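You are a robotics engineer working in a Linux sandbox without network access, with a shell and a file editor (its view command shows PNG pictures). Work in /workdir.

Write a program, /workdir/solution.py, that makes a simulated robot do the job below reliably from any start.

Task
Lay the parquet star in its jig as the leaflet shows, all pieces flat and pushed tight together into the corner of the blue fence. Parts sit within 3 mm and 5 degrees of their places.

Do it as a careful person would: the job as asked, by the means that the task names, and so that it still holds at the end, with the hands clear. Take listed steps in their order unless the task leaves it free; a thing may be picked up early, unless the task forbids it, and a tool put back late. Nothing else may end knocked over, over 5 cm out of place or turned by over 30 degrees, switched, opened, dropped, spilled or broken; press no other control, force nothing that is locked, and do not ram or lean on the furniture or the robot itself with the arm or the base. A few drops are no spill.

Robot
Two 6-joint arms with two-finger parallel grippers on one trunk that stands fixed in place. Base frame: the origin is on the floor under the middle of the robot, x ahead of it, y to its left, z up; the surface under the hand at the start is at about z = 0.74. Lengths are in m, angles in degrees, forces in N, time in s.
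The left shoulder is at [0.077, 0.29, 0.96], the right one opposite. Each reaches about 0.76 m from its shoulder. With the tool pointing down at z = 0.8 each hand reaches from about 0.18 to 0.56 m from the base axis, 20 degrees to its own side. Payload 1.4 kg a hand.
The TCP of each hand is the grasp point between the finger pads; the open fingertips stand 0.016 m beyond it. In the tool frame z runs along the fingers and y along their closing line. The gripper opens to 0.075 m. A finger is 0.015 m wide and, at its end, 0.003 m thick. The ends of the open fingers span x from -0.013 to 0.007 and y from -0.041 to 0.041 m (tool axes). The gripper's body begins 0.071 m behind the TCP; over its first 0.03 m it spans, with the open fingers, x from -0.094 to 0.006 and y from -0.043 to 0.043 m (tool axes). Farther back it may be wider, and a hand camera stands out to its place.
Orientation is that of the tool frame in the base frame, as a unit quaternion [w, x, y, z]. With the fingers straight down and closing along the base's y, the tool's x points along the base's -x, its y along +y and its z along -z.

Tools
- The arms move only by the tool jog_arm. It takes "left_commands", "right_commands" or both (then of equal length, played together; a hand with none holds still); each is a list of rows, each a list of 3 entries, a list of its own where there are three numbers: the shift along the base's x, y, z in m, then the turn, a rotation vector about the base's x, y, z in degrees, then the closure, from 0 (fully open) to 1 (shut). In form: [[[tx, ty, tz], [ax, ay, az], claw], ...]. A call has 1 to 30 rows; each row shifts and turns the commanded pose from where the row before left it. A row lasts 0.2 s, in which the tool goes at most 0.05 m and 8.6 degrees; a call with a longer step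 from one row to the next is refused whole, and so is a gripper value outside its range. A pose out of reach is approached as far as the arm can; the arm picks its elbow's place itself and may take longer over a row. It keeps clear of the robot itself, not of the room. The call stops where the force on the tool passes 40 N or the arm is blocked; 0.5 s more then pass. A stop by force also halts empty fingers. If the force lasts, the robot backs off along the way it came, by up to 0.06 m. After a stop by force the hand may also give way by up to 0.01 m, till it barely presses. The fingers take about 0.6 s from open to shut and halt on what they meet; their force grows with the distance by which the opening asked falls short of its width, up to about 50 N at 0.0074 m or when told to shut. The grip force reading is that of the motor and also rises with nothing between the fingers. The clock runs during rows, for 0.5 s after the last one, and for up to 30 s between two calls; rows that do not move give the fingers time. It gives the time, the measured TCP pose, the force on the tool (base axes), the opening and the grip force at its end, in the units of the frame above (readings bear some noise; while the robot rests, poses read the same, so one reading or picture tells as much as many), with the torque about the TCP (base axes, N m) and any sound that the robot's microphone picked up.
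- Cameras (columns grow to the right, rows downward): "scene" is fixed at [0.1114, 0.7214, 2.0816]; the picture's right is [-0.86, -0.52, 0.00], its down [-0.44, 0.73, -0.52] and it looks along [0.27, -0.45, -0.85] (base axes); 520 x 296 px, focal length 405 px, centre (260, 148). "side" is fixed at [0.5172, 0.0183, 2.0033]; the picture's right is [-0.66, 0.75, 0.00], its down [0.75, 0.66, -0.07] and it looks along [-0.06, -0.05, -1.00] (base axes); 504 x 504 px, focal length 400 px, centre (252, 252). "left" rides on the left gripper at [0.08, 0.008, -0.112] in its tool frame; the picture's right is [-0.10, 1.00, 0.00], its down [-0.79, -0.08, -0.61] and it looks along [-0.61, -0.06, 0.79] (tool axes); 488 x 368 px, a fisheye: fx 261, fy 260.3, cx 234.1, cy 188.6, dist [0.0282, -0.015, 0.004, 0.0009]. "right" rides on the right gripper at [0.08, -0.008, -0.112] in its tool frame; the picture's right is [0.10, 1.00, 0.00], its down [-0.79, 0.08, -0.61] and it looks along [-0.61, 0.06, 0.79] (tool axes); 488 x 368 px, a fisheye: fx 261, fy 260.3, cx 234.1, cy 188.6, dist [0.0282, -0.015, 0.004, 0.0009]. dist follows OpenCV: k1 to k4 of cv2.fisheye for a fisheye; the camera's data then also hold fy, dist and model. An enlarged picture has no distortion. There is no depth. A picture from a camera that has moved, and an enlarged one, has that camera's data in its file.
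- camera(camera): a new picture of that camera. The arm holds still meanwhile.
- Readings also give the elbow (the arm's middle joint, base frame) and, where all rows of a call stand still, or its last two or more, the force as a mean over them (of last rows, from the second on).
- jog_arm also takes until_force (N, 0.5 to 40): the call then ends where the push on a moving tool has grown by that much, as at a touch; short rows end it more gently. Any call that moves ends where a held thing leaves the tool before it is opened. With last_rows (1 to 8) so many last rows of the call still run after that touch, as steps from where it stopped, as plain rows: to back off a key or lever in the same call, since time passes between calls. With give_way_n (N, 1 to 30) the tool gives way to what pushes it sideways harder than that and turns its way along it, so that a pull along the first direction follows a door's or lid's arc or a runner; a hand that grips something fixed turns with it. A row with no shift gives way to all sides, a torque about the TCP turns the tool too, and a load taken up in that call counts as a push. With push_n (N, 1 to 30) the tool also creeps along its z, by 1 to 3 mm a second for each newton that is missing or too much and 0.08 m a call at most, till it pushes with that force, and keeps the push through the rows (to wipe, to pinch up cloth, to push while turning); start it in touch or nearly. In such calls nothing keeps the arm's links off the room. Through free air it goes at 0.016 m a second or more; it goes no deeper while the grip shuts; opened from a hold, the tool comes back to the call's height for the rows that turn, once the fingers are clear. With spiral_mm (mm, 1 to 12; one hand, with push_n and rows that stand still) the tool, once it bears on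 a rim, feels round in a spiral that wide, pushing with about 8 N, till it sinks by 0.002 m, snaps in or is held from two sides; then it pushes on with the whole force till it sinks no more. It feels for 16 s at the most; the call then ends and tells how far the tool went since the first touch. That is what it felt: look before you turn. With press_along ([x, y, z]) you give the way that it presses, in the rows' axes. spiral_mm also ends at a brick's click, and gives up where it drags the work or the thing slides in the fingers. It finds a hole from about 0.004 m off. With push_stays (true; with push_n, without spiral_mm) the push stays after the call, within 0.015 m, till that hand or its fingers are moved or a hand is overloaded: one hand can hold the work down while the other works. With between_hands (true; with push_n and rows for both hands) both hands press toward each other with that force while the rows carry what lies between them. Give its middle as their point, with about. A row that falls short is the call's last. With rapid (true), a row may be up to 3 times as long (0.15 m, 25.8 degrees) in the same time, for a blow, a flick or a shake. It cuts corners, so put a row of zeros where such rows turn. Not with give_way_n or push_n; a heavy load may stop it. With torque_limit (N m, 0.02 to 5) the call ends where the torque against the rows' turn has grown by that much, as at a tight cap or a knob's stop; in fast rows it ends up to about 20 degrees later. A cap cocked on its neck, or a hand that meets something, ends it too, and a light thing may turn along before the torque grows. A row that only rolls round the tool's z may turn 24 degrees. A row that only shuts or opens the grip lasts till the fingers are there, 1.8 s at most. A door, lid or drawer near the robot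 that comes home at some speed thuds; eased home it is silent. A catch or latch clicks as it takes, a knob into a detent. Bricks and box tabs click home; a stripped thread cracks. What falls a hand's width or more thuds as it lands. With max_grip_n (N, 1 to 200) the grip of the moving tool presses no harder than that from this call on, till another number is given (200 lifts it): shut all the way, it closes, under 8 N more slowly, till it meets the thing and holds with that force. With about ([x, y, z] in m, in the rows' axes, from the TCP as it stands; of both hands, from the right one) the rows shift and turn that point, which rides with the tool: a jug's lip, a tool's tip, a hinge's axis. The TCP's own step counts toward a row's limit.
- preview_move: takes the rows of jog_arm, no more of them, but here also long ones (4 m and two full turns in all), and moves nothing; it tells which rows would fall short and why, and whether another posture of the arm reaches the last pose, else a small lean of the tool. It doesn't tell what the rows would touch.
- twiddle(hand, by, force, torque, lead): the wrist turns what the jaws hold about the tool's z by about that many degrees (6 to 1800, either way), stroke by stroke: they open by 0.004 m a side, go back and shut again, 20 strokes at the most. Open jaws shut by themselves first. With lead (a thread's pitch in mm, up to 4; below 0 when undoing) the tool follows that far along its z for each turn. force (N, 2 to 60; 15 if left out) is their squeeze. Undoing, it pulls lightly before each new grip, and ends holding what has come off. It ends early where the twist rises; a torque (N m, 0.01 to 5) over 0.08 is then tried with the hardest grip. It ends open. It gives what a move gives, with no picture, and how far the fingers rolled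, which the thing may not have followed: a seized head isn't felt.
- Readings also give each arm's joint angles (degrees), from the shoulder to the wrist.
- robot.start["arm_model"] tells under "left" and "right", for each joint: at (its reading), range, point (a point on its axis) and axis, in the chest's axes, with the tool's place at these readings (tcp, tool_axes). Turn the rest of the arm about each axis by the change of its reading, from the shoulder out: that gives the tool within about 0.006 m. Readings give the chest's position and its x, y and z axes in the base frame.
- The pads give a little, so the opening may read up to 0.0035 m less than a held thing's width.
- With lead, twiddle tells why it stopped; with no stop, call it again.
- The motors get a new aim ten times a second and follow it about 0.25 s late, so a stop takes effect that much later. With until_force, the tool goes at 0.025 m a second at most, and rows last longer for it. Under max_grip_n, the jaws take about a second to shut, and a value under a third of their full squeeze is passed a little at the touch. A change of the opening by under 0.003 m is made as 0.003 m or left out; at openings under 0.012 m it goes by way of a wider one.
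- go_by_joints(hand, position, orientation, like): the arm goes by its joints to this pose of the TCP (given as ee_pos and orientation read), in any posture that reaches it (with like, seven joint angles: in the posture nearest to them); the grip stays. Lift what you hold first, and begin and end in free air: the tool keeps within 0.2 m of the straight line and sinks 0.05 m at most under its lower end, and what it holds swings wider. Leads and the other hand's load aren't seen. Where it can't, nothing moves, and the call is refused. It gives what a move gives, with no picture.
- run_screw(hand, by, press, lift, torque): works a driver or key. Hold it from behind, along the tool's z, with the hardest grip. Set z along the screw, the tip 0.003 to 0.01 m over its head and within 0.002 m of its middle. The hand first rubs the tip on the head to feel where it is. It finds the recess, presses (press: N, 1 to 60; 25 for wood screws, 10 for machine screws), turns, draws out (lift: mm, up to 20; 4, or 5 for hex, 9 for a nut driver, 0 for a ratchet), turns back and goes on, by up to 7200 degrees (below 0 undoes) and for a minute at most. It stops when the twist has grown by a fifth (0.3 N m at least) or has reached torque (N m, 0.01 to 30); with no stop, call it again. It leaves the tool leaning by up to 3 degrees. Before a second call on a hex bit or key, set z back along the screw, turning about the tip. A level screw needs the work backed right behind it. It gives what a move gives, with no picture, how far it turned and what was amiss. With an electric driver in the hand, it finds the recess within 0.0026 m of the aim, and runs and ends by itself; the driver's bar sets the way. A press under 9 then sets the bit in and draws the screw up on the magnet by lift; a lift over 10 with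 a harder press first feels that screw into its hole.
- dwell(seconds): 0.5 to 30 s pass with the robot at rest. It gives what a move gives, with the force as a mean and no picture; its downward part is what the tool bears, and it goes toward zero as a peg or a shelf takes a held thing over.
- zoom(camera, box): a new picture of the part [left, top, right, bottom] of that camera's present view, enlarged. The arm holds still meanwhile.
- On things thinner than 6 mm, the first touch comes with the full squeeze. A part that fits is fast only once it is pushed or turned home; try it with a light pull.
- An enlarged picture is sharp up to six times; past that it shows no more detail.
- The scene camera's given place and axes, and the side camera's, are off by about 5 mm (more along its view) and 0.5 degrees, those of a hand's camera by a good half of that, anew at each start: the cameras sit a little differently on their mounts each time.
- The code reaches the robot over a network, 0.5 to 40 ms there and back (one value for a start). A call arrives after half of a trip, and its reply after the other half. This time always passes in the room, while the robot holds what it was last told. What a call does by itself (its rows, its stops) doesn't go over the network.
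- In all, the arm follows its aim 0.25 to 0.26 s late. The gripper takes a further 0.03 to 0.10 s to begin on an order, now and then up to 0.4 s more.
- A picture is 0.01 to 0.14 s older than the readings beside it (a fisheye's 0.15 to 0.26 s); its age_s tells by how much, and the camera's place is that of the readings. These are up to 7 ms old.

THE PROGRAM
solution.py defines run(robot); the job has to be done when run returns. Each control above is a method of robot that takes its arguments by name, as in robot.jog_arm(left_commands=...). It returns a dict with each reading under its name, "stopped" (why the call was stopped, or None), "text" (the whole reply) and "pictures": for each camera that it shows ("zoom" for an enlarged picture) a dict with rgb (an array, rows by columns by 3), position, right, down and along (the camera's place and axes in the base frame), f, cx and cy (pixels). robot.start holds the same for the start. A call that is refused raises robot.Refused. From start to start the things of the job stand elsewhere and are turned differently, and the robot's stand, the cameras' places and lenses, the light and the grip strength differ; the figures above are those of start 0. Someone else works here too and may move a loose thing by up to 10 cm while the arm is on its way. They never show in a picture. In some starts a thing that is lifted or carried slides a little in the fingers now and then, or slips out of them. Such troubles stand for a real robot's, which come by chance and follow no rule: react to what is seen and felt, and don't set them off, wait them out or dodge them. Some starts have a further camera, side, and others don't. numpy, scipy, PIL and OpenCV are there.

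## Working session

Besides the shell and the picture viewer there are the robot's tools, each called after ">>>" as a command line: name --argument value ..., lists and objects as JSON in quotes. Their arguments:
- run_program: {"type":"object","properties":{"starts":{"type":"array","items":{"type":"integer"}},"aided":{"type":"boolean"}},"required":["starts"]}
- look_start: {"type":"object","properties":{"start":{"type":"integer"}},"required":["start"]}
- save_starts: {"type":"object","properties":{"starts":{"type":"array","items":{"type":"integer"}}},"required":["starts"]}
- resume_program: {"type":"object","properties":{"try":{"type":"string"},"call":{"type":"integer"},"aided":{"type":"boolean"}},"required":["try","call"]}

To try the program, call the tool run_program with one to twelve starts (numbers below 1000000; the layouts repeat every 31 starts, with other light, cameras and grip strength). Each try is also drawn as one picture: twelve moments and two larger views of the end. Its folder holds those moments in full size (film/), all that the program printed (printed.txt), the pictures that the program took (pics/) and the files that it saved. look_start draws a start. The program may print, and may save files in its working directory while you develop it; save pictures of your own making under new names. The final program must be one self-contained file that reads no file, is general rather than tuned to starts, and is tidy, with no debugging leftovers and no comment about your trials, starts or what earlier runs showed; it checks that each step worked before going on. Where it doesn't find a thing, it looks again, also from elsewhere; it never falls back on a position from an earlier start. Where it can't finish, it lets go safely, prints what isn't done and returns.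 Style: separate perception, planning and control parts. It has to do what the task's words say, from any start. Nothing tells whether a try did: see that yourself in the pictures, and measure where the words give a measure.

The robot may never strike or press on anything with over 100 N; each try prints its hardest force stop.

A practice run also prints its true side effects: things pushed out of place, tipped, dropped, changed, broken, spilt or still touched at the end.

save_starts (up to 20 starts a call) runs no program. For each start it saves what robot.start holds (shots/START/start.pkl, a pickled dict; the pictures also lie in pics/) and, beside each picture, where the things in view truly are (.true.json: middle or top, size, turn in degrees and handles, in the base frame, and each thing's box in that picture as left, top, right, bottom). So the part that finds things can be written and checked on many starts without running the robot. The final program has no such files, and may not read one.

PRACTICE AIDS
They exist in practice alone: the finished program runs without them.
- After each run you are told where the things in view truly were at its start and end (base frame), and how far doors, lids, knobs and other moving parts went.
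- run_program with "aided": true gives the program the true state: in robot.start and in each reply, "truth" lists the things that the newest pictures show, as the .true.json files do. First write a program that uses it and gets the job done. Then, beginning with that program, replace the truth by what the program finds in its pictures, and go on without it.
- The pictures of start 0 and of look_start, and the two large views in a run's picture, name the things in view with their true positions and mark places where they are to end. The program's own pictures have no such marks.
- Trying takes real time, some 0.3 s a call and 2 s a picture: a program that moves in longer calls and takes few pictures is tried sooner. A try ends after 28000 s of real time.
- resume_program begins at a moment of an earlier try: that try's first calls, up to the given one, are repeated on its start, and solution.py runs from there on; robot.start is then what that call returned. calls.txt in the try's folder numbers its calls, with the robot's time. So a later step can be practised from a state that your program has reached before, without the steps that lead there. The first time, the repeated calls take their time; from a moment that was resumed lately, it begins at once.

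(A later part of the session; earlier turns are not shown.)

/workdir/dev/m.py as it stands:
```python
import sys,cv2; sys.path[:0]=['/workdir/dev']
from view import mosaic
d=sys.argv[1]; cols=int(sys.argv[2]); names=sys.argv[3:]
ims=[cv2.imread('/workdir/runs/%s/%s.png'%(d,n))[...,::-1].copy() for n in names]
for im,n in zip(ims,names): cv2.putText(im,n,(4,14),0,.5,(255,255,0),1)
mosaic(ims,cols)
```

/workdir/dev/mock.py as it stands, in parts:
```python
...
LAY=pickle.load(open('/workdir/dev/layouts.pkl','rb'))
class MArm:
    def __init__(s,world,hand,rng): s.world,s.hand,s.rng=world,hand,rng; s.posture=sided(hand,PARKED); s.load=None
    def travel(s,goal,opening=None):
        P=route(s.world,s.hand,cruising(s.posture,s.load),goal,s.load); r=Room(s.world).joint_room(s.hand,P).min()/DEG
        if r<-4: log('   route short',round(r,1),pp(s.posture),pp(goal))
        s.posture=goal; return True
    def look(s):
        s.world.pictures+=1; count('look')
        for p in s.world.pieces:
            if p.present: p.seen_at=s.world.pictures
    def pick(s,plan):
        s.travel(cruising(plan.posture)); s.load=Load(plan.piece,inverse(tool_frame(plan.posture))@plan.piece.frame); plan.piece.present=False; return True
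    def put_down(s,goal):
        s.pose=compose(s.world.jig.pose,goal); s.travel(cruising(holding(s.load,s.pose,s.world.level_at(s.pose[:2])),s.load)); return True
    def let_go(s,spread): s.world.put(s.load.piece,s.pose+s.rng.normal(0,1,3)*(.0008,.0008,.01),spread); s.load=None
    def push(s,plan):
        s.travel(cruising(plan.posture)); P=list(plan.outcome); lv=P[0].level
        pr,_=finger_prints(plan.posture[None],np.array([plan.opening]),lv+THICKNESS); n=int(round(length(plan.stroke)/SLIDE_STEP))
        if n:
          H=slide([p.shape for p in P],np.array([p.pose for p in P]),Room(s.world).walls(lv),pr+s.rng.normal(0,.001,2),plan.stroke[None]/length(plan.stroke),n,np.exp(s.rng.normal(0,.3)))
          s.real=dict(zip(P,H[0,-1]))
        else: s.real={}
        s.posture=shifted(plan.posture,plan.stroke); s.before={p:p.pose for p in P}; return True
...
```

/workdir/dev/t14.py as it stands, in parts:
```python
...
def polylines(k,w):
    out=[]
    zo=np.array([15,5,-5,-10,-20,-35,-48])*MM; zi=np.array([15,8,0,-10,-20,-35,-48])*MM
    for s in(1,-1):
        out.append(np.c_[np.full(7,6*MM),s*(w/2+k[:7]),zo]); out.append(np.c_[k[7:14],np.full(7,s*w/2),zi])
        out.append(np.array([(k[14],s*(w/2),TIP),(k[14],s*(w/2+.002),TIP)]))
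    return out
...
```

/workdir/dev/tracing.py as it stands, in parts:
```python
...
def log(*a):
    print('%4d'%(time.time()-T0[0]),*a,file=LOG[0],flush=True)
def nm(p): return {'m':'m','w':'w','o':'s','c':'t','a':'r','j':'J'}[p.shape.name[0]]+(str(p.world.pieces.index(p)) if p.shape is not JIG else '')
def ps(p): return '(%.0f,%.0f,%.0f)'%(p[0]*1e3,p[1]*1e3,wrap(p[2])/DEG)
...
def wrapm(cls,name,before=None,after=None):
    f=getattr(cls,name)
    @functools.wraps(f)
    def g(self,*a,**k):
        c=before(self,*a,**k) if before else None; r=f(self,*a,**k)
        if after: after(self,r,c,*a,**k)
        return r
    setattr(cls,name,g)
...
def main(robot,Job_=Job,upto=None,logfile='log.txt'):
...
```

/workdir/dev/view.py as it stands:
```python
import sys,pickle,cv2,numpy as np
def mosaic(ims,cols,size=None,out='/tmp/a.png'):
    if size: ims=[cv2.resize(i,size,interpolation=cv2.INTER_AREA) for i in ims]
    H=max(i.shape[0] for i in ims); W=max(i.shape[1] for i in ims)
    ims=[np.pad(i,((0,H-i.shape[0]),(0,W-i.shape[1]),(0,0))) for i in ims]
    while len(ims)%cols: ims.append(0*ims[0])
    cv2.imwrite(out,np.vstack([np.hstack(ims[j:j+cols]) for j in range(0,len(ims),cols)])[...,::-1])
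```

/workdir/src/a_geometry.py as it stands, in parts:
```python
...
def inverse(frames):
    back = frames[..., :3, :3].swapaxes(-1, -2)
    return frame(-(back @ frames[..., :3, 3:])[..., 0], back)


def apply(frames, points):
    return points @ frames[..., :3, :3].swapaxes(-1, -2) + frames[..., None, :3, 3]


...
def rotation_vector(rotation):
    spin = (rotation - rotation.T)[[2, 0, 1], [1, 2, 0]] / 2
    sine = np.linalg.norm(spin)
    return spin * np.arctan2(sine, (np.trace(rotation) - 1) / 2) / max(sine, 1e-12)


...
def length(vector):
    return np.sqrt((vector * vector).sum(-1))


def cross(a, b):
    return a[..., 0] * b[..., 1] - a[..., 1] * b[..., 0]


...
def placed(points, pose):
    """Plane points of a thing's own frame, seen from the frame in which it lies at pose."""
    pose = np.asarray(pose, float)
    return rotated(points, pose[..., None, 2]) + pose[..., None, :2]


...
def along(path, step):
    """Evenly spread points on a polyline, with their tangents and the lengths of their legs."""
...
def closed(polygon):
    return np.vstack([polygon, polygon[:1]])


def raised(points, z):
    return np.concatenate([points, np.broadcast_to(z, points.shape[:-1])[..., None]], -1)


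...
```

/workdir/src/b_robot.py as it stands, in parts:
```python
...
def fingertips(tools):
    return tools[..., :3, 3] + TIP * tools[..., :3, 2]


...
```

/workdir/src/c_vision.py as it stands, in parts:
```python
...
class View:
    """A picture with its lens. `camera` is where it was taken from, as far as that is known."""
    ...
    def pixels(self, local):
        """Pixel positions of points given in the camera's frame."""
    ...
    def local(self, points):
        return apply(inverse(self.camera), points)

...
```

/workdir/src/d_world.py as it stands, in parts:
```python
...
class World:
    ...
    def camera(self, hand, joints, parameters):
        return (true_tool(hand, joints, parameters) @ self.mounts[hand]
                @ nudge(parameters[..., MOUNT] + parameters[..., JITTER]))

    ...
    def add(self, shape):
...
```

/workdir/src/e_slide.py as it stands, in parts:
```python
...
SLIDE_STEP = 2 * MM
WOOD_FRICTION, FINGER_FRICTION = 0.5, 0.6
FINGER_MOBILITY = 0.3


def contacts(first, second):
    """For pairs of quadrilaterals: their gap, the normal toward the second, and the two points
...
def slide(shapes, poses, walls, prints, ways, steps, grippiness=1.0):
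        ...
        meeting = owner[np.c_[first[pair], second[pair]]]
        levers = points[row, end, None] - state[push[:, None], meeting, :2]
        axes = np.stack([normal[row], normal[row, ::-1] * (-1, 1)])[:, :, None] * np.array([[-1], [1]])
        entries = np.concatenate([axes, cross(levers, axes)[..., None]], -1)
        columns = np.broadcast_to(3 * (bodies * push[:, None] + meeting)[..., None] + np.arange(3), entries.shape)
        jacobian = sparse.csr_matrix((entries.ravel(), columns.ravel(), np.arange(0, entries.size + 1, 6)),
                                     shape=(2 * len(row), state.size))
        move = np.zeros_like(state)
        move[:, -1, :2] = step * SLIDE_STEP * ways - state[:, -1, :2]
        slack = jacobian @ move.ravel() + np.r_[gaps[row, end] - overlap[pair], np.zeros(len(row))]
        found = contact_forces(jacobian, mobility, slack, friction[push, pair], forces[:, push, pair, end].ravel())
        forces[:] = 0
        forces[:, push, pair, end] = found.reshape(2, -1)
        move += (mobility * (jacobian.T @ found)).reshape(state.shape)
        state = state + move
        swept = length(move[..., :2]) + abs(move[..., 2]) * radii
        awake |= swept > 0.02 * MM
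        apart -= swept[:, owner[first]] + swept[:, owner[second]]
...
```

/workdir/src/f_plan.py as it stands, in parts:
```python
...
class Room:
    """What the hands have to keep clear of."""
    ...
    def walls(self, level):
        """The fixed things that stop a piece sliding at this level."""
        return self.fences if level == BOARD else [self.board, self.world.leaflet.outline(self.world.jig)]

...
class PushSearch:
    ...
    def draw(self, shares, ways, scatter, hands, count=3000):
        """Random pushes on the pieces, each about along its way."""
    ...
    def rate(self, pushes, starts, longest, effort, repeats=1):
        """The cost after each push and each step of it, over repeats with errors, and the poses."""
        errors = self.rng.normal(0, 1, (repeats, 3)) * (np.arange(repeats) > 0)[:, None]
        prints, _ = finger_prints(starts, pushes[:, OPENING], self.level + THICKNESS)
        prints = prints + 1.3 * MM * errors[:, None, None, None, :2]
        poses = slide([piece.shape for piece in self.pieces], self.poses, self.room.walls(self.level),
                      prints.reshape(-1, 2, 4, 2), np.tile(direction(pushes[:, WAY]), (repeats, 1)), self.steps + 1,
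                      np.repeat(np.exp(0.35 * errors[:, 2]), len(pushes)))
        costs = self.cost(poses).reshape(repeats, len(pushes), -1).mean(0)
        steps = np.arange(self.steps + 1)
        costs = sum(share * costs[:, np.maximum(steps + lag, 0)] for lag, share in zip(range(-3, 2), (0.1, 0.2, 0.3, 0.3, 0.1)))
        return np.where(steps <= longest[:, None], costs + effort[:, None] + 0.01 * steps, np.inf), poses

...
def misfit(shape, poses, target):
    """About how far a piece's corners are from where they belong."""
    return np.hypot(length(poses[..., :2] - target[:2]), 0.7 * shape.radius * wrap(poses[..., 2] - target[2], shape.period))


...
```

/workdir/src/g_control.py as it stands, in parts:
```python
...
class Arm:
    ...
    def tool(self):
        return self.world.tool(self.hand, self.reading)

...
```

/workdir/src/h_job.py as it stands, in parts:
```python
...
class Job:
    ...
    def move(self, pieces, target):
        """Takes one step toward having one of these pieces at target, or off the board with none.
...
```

View /tmp/mock/0.png

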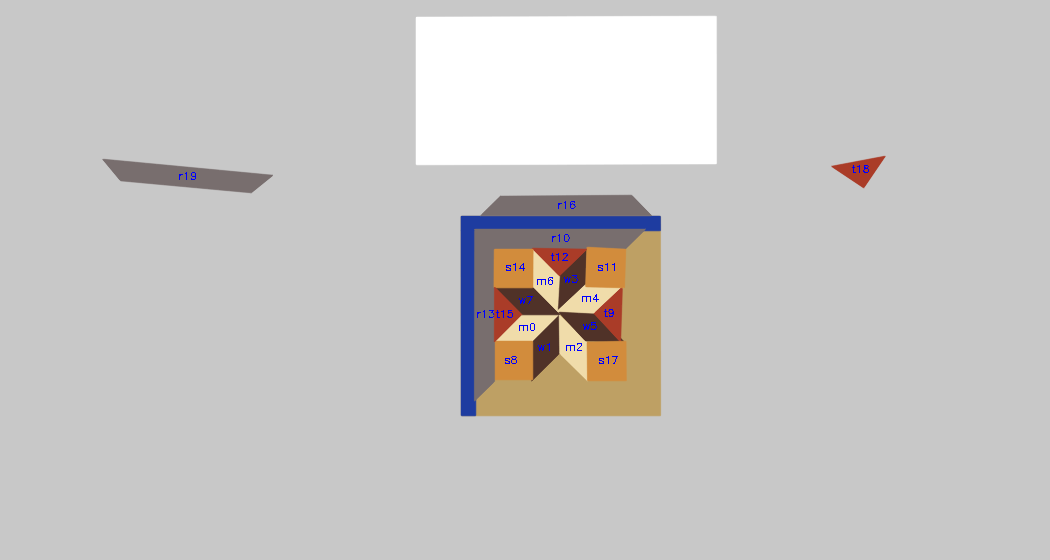

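```bash
cd /workdir; python - <<'E'
s=open('src/e_slide.py').read()
s=s.replace('''        move[:, -1, :2] = step * SLIDE_STEP * ways - state[:, -1, :2]
''','''        stretch = step * SLIDE_STEP * ways - state[:, -1, :2]
        move[:, -1, :2] = stretch * np.minimum(1, LONGEST_STRETCH / length(stretch))[:, None]
''')
s=s.replace("FINGER_MOBILITY = 0.3\n","FINGER_MOBILITY = 0.3\nLONGEST_STRETCH = 5 * MM\n")
open('src/e_slide.py','w').write(s)
s=open('src/f_plan.py').read()
s=s.replace("+ 0.01 * steps","+ 0.025 * steps")
open('src/f_plan.py','w').write(s)
s=open('dev/mock.py').read()
s=s.replace("s.real=dict(zip(P,H[0,-1]))","s.real=dict(zip(P,relax([p.shape for p in P],H[0,-1].copy(),Room(s.world).walls(lv))))")
s=s.replace("class MArm:",'''def relax(shapes,poses,walls):
    n=len(shapes); O=np.array([s.outline for s in shapes]+list(walls)); X=np.vstack([poses,np.zeros((len(walls),3))])
    M=np.array([SQUARE.area/s.area*np.array([1,1,(.52*s.radius)**-2]) for s in shapes]+[[0,0,0]]*len(walls))
    I,J=np.array([(i,j) for i,j in itertools.combinations(range(len(O)),2) if i<n]).T; Q=placed(O,X); k=gap(Q[I],Q[J])<.003; I,J=I[k],J[k]
    for _ in range(150 if len(I) else 0):
        Q=placed(O,X); a,nn,pt,g=contacts(Q[I],Q[J])
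        if a.min()>-3e-5: break
        r,e=np.nonzero(g<0); Ji=-np.c_[nn[r],cross(pt[r,e]-X[I[r],:2],nn[r])]; Jj=np.c_[nn[r],cross(pt[r,e]-X[J[r],:2],nn[r])]
        lam=-.45*g[r,e]/((Ji**2*M[I[r]]).sum(1)+(Jj**2*M[J[r]]).sum(1)); np.add.at(X,I[r],M[I[r]]*Ji*lam[:,None]); np.add.at(X,J[r],M[J[r]]*Jj*lam[:,None])
    return X[:n]
class MArm:''')
open('dev/mock.py','w').write(s)
E
cat > dev/real.py <<'E'
# tracing for runs on the simulated robot
from tracing import *
from t12 import draw
import copy
N=[0]; SNAP=True
def before_obs(W,hand,view,reading,opening,load=None):
    N[0]+=1
    if SNAP:
        pic=dict(PIC[0]); pic['rgb']=cv2.imencode('.png',pic['rgb'])[1]
        pickle.dump((W,hand,pic,reading,opening,load),open('snap/%03d.pkl'%N[0],'wb'))
    return fingertips(W.tool(hand,reading)),{p:(p.pose,p.present) for p in W.pieces},load and load.grasp
def after_obs(W,r,c,hand,view,reading,opening,load=None):
    d=(fingertips(view.camera@inverse(view.mount))-c[0])*1e3; ev=[]
    for p in W.pieces:
        if p not in c[1]: ev.append('+'+nm(p)+ps(p.pose))
        elif c[1][p][1] and not p.present: ev.append('LOST %s %.2f'%(nm(p),p.score))
        elif p.present and not c[1][p][1]: ev.append('FOUND '+nm(p)+ps(p.pose))
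        elif p.present and misfit(p.shape,p.pose,c[1][p][0])>4*MM: ev.append('%s moved %.0f'%(nm(p),misfit(p.shape,p.pose,c[1][p][0])*1e3))
    if load: ev.append('held %.2f %s %.1f'%(load.score,((load.grasp-c[2])[:3,3]*1e3),rotation_vector(load.grasp[:3,:3]@c[2][:3,:3].T)[1]/DEG))
    seen=[p for p in W.things if p.seen_at==W.pictures]
    log('      pic',N[0],hand[0],'tip',d,'seen',len(seen),'%.2f'%np.mean([p.score for p in seen] or [0]),'J%.2f'%W.jig.score if W.jig in seen else '',' '.join(ev))
    im=PIC[0]['rgb'].copy()
    for p in W.things: draw(view,im,p.shape,p.pose,p.level,(0,255,0) if p.seen_at==W.pictures else (255,0,255))
    if load:
        P=view.pixels(apply(inverse(view.mount)@load.grasp,raised(along(closed(load.piece.shape.outline),.004)[0],THICKNESS))); cv2.polylines(im,[np.int32(P*16)],True,(0,255,255),1,cv2.LINE_AA,4)
    cv2.imwrite('%d.png'%N[0],im[...,::-1])
PIC=[None]
wrapm(View,'__init__',lambda v,pic:PIC.__setitem__(0,pic))
wrapm(World,'observe',before_obs,after_obs)
wrapm(Arm,'take',None,lambda a,r,c,reply:(setattr(a,'reply',reply),reply.get('stopped') and log('   STOPPED',reply['stopped'])))
wrapm(Arm,'lower',None,lambda a,r,c,g:log('    lower',r,a.lag*1e3,'F',np.array(a.reply[a.hand+'_contact_force'])))
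wrapm(Arm,'straight',None,lambda a,r,c,g,stride=0,rest=1:stride==6*MM and log('    stroke lag',a.lag*1e3,'F',np.array(a.reply[a.hand+'_contact_force'])))
wrapm(Arm,'pick',None,lambda a,r,c,p:log('    picked',r,'%.1f'%(a.opening*1e3)))
def go(robot,upto=None):
    os.makedirs('snap',exist_ok=True); job,res=main(robot,upto=upto); print(res); pickle.dump(job.world,open('world.pkl','wb'))
    for cam in ('side','scene'):
        try:
            v=View(robot.start['pictures'][cam]); c=v.pixels(v.local(raised(placed(np.array([[-.122,-.122]]),job.world.jig.pose),BOARD)))[0]
            r=robot.zoom(camera=cam,box=[int(x) for x in np.r_[c-60,c+60]]); cv2.imwrite('end.png',r['pictures']['zoom']['rgb'][...,::-1]); break
        except Exception: pass
E
cat > solution.py <<'E'
import sys; sys.path[:0]=['/workdir/dev','/workdir/src']
import real
def run(robot): real.go(robot,7)
E
python -c "import solution"
```

```text
(no output)
```

>>> run_program --starts '[0]'

```text
start 0: the program ran to its end; ended at 971 s after 412 calls; force stops 0; side effects: none; picture: runs/016_start0/film.png
truly, at the start (base frame, m): maple diamond middle [0.348, 0.192, 0.749], turned -89.0 degrees; walnut diamond middle [0.294, -0.284, 0.749], turned -91.0 degrees; maple diamond middle [0.3, -0.109, 0.749], turned -67.0 degrees; walnut diamond middle [0.452, -0.273, 0.749], turned -81.0 degrees; maple diamond middle [0.326, -0.421, 0.749], turned -84.0 degrees; walnut diamond middle [0.294, 0.362, 0.749], turned -44.0 degrees; maple diamond middle [0.39, -0.42, 0.749], turned -92.0 degrees; walnut diamond middle [0.405, 0.343, 0.749], turned -89.0 degrees; oak square middle [0.423, 0.159, 0.749], turned -91.0 degrees; cherry triangle middle [0.48, 0.324, 0.749], turned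 0.0 degrees; ash border strip middle [0.551, 0.271, 0.749], turned -90.0 degrees; oak square middle [0.571, -0.252, 0.749], turned -137.0 degrees; cherry triangle middle [0.477, -0.382, 0.749], turned -25.0 degrees; ash border strip middle [0.562, -0.43, 0.749], turned 91.0 degrees; oak square middle [0.467, 0.24, 0.749], turned -103.0 degrees; cherry triangle middle [0.509, 0.457, 0.749], turned -157.0 degrees
truly, at the end (base frame, m): maple diamond middle [0.348, 0.192, 0.749], turned -89.0 degrees; walnut diamond middle [0.294, -0.284, 0.749], turned -91.0 degrees; maple diamond middle [0.3, -0.109, 0.749], turned -67.0 degrees; walnut diamond middle [0.452, -0.273, 0.749], turned -81.0 degrees; maple diamond middle [0.517, -0.03, 0.761], turned 23.0 degrees; walnut diamond middle [0.294, 0.362, 0.749], turned -44.0 degrees; maple diamond middle [0.39, -0.42, 0.749], turned -92.0 degrees; walnut diamond middle [0.49, -0.002, 0.761], turned -113.0 degrees; oak square middle [0.423, 0.159, 0.749], turned -91.0 degrees; cherry triangle middle [0.48, 0.324, 0.749], turned 0.0 degrees; ash border strip middle [0.471, 0.058, 0.761], turned -180.0 degrees; oak square middle [0.537, 0.017, 0.761], turned 180.0 degrees; cherry triangle middle [0.545, -0.048, 0.761], turned 90.0 degrees; ash border strip middle [0.562, -0.43, 0.749], turned 91.0 degrees; oak square middle [0.467, 0.24, 0.749], turned -103.0 degrees; cherry triangle middle [0.471, 0.025, 0.761], turned -180.0 degrees
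DONE {'fetch': 2, 'push': 34, 'carry': 7} cpu 63 max err 1.8
```

```bash
cd /workdir/runs/016_start0; cut -c1-190 log.txt | head -120
```

```text
   2       pic 1 l tip [8.92 0.36 0.16] seen 5 0.79 J0.63 +s0(475,243,77) +s1(430,163,-1) +t2(487,319,-0) +t3(514,461,-157)
   4       pic 2 l tip [-1.19  0.48 -0.1 ] seen 2 0.70 J0.70 +r4(770,362,-119)
   7       pic 3 l tip [ 4.38 18.99  2.96] seen 1 0.67  
  10       pic 4 l tip [ -3.19 -14.04   0.46] seen 6 0.71 J0.68 s1 moved 5 t2 moved 5 t3 moved 8 r4 moved 12
  12       pic 5 l tip [0.58 2.11 2.58] seen 8 0.81 J0.62 +m5(320,-109,115) +m6(359,194,93) +w7(413,347,92)
  16       pic 6 l tip [ 2.24 -0.35  0.78] seen 6 0.70 J0.52 LOST t2 0.27
  18       pic 7 l tip [-1.62  1.2   1.08] seen 6 0.85  FOUND t2(489,323,1) +w8(301,363,137)
  21       pic 8 r tip [15.72  2.17 -2.75] seen 5 0.74 J0.74 +w9(471,-265,100) +s10(587,-244,44)
  23       pic 9 r tip [-2.31  2.4   0.79] seen 4 0.74 J0.77 
  26       pic 10 r tip [-0.37  6.07  0.46] seen 2 0.82 J0.69 
  28       pic 11 r tip [0.36 1.3  2.42] seen 3 0.75 J0.61 
  31       pic 12 r tip [ 3.32 -1.42 -1.39] seen 7 0.77 J0.68 m5 moved 4 +m11(411,-412,89) +m12(348,-413,96)
  35       pic 13 r tip [0.24 3.48 0.44] seen 8 0.78  +w13(313,-280,90) +t14(494,-380,-24) +t15(338,-532,107)
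  37       pic 14 r tip [ 0.63 -0.75  1.69] seen 7 0.76  
  37 ===== A
  37 fetch ['r4']
  40       pic 15 l tip [-1.6   0.14  0.27] seen 1 0.64  
  41 PUSH left r4 (765,349,-119) (785,297,749 h6 t54 r-73) open 0 by [-66.  52.] gain 51.6 expect (724,389,-145)
  44     lower True [-0.97  1.13 -0.38] F [-6.7 -0.1  1.6]
  46     stroke lag [ 1.3  -0.19  1.12] F [ 4.9 -0.6 -1.3]
  50       pic 16 l tip [ 0.89 -0.07  1.43] seen 1 0.67  r4 moved 43
  50    pushed (702,373,-123) miss [-22.14 -16.09] 22.4 | 
  50 fetch ['r4']
  51 PUSH left r4 (702,373,-123) (681,282,749 h-38 t39 r0) open 75 by [-40.  12.] gain 15.2 expect (682,378,-137)
  53     lower True [-1.3   2.7   1.26] F [-5.9 -0.8  0.5]
  54     stroke lag [ 2.41  1.03 -0.39] F [ 6.  -1.  -0.3]
  57       pic 17 l tip [ 0.54 -0.21  0.51] seen 1 0.68  r4 moved 13
  57    pushed (671,375,-132) miss [-10.36  -2.9 ] 5.2 | 
  57 CARRY left r4 (671,375,-132) (674,378,749 h48 t45 r0) open 46 -> (-52,-130,90) final cost 3.8
  60     lower True [0.32 0.29 1.28] F [-2.7  0.7  2.2]
  60     picked True 26.9
  68       pic 18 l tip [-1.95  2.51 -2.28] seen 2 0.71 J0.72 LOST w9 0.04 held 0.62 [-5.4  -0.14  3.91] -0.4
  70     lower True [0.59 1.84 1.51] F [ 4.3 -1.7  0.5]
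  74       pic 19 l tip [-0.31  0.36  0.41] seen 3 0.73 J0.91 
  74    carried True off [-0.79  2.39] 0.1
  81       pic 20 r tip [ 0.71 -0.96  0.38] seen 3 0.73 J0.86 LOST s0 0.26
  81 PUSH right r4 (553,-49,91) (527,-42,761 h46 t34 r0) open 0 by [55. 10.] gain 37.9 expect (592,-43,91)
  83     lower True [-1.15 -0.39  1.36] F [0.6 0.4 0.8]
  84     stroke lag [-8.34 -0.82 -0.77] F [-8.5 -3.6  2.9]
  87       pic 21 r tip [-0.02  0.21 -0.05] seen 1 0.70 J0.70 LOST s1 0.40 LOST r4 0.44
  89       pic 22 r tip [-0.18 -0.42 -0.01] seen 4 0.75 J0.64 FOUND s1(435,163,-0) FOUND r4(593,-58,-89)
  89    pushed (593,-58,-89) miss [  1.13 -15.29] 179.9 | A(1.0,-15.7,179.9)
  90 PUSH right r4 (593,-58,-89) (608,-168,761 h46 t41 r0) open 0 by [-59.  54.] gain 27.4 expect (553,-40,-111)
  92     lower True [-0.56 -0.33  2.28] F [1.9 0.9 2.4]
  94     stroke lag [ 11.49 -28.09  -1.1 ] F [  4.3 -10.4   2.8]
  98       pic 23 r tip [-0.49  0.24  0.39] seen 4 0.80 J0.86 r4 moved 25
  98    pushed (572,-43,-101) miss [18.53 -2.95] 10.6 | A(-20.5,0.1,168.3)
  98 PUSH right r4 (572,-43,-101) (570,77,761 h41 t41 r0) open 0 by [ 59. -54.] gain 29.2 expect (540,-52,-125)
 100     lower True [-1.43  0.13  3.96] F [ 0.1 -0.4  5.1]
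 102     stroke lag [-30.5   22.26   0.34] F [-15.2   1.7   5.5]
 106       pic 24 r tip [-0.69  0.75 -0.68] seen 3 0.78 J0.83 r4 moved 20
 106    pushed (531,-40,-134) miss [-8.86 11.56] -8.8 | A(-61.3,3.3,135.0)
 106 PUSH right r4 (531,-40,-134) (521,-86,758 h46 t5 r0) open 0 by [-28.  75.] gain 7.5 expect (502,13,-153)
 108     lower True [-1.94  0.94  2.52] F [-4.5 -2.4  1.4]
 110     stroke lag [-0.78 -2.47  1.87] F [-5.  -5.5  2. ]
 113       pic 25 r tip [ 0.89 -1.75 -0.19] seen 4 0.76 J0.82 
 113    pushed (503,12,-153) miss [ 0.29 -0.68] 0.3 | A(-88.6,56.0,115.8)
 122       pic 26 l tip [-0.03 -0.58  0.79] seen 3 0.82 J0.86 
 122 PUSH left r4 (503,12,-153) (513,44,762 h-36 t46 r0) open 0 by [ -5. -80.] gain 12.1 expect (495,-57,-162)
 125     lower True [0.12 1.27 2.05] F [ 1.  -0.7  2.1]
 127     stroke lag [0.02 0.96 1.07] F [-3.8  2.7  0.5]
 131       pic 27 l tip [ 0.18  0.4  -0.77] seen 5 0.77 J0.82 r4 moved 63
 131    pushed (532,-34,-132) miss [37.59 22.42] 29.9 | A(-59.5,9.3,136.8)
 139       pic 28 r tip [-0.06 -0.23  0.43] seen 3 0.84 J0.87 
 139 PUSH right r4 (532,-34,-132) (496,-121,760 h96 t22 r0) open 16 by [-21.  77.] gain 12.0 expect (504,-2,-152)
 143     lower True [-0.85 -0.79  2.56] F [-1.  -0.5  1.9]
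 145     stroke lag [-0.93 -2.24  1.44] F [-3.6 -2.6  1.7]
 148       pic 29 r tip [-0.4   0.21  1.03] seen 3 0.86 J0.86 r4 moved 9
 148    pushed (509,4,-148) miss [4.08 5.85] 3.2 | A(-82.7,47.9,120.6)
 148 PUSH right r4 (509,4,-148) (562,67,760 h35 t29 r0) open 0 by [ -0. -68.] gain 8.0 expect (505,-50,-152)
 151     lower True [-0.41  0.25  2.97] F [ 0.3 -0.3  1.8]
 153     stroke lag [-1.46  2.26 -1.48] F [ 4.6  4.4 -1.3]
 156       pic 30 r tip [-0.44  0.83 -0.98] seen 5 0.83 J0.91 r4 moved 10
 156    pushed (511,-51,-147) miss [ 6.55 -0.82] 5.3 | A(-81.1,-6.8,121.8)
 165       pic 31 l tip [-0.26 -0.35 -0.38] seen 4 0.82 J0.90 
 165 PUSH left r4 (511,-50,-147) (412,-120,761 h-17 t33 r0) open 0 by [48. 64.] gain 8.2 expect (493,-21,-163)
 168     lower True [-0.39  0.33  2.16] F [0.8 0.3 1.2]
 170     stroke lag [-21.52 -26.28  -1.38] F [ -5.2 -11.3   1.5]
 173       pic 32 l tip [-1.69 -1.55  0.2 ] seen 3 0.82 J0.76 r4 moved 44
 173    pushed (519,-7,-141) miss [25.45 13.16] 22.0 | A(-72.5,36.3,128.1)
 181       pic 33 r tip [ 0.76 -0.9   0.54] seen 4 0.82 J0.86 
 181 PUSH right r4 (519,-8,-141) (533,-30,761 h30 t35 r0) open 0 by [-13.  59.] gain 6.1 expect (491,33,-164)
 184     lower True [-1.25  0.82  0.32] F [-2.6 -1.5  1.4]
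 185     stroke lag [ 0.12 -1.71  0.73] F [-1.2 -2.4  1. ]
 188       pic 34 r tip [ 0.5  -0.61 -0.05] seen 5 0.79 J0.84 FOUND s0(477,245,78) LOST t2 0.23 r4 moved 5
 188    pushed (490,37,-166) miss [-0.96  3.92] -2.0 | A(-100.3,81.1,102.7)
 196       pic 35 l tip [0.97 1.07 0.22] seen 5 0.83 J0.83 +r16(560,288,-89)
 196 PUSH left r4 (490,37,-166) (511,67,760 h-15 t21 r0) open 0 by [ -7. -80.] gain 32.7 expect (478,-23,171)
 198     lower True [-0.5   0.37  1.49] F [-0.1  0.7  2. ]
 200     stroke lag [0.6  0.75 1.18] F [-5.3  4.1  0.8]
 202       pic 36 l tip [-0.11  0.56 -0.03] seen 3 0.82 J0.82 r4 moved 15
 203    pushed (484,-29,180) miss [ 6.37 -6.  ] 8.3 | A(-107.4,15.3,88.8)
 210       pic 37 r tip [0.3  0.51 0.23] seen 6 0.75 J0.91 r16 moved 11
 211 PUSH right r4 (485,-29,180) (573,-1,760 h31 t23 r0) open 0 by [  7. -80.] gain 32.8 expect (488,-55,150)
 213     lower True [-0.6   0.11  1.48] F [1.2 0.6 1.6]
 215     stroke lag [-0.72  3.23 -0.66] F [6.4 2.6 0.2]
 218       pic 38 r tip [-0.29  0.32 -0.1 ] seen 6 0.81 J0.89 LOST s0 0.43 r4 moved 21
 218    pushed (486,-69,160) miss [ -2.4  -13.51] 10.3 | A(-107.0,-24.8,69.4)
 218 PUSH right r4 (486,-69,160) (408,-77,759 h31 t14 r0) open 21 by [59. 54.] gain 51.3 expect (517,-45,130)
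 220     lower True [-0.55  1.12  1.79] F [ 0.3 -0.4  1.9]
 222     stroke lag [-2.83  0.13  1.94] F [-5.  -3.2  0.5]
 225       pic 39 r tip [ 0.08  0.15 -0.38] seen 5 0.82 J0.92 r4 moved 18
 225    pushed (511,-30,136) miss [-6.13 14.47] 6.1 | A(-81.2,13.0,45.1)
 233       pic 40 l tip [-0.18  0.1  -0.26] seen 4 0.83 J0.79 
 233 PUSH left r4 (511,-30,136) (441,-6,761 h2 t31 r0) open 21 by [80. -1.] gain 55.1 expect (555,-41,110)
 235     lower True [-1.14 -0.16  1.75] F [0.4 0.3 1.5]
 237     stroke lag [-1.6  -1.23  0.69] F [-5.1  3.9  0. ]
 240       pic 41 l tip [-1.16 -1.43  0.18] seen 3 0.84 J0.88 
 240    pushed (556,-41,109) miss [ 0.83 -0.02] -0.2 | A(-36.6,1.5,18.4)
 240 PUSH left r4 (556,-41,109) (515,2,761 h-57 t35 r0) open 0 by [65.  8.] gain 43.6 expect (593,-42,91)
 243     lower True [-0.87  1.1   1.12] F [-2.8  1.   1.2]
 244     stroke lag [-7.18 -0.78 -1.03] F [ 1.6 -2.2  2.6]
 247       pic 42 l tip [0.83 1.58 0.15] seen 3 0.82 J0.93 
 247    pushed (593,-42,91) miss [-0.45  0.34] -0.1 | 
 247 ===== B
 251       pic 43 l tip [ 0.84 -4.13 -0.31] seen 5 0.83  FOUND s0(477,246,78) FOUND t2(488,322,2) LOST w8 0.43
 251 CARRY left r16 (560,277,-89) (560,276,746 h91 t12 r0) open 46 -> (-145,-26,-180) final cost 2.2
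 253     lower True [-0.59 -0.18  1.56] F [-1.9  0.3  1.9]
 254     picked True 26.8
 259       pic 44 l tip [1.56 2.59 0.16] seen 4 0.80  held 0.94 [1.21 0.01 2.33] 0.0
```

```bash
cd /workdir; python dev/m.py 016_start0 3 1 3 4 10 11 18 20 21 22 && echo ok
```

```text
ok
```

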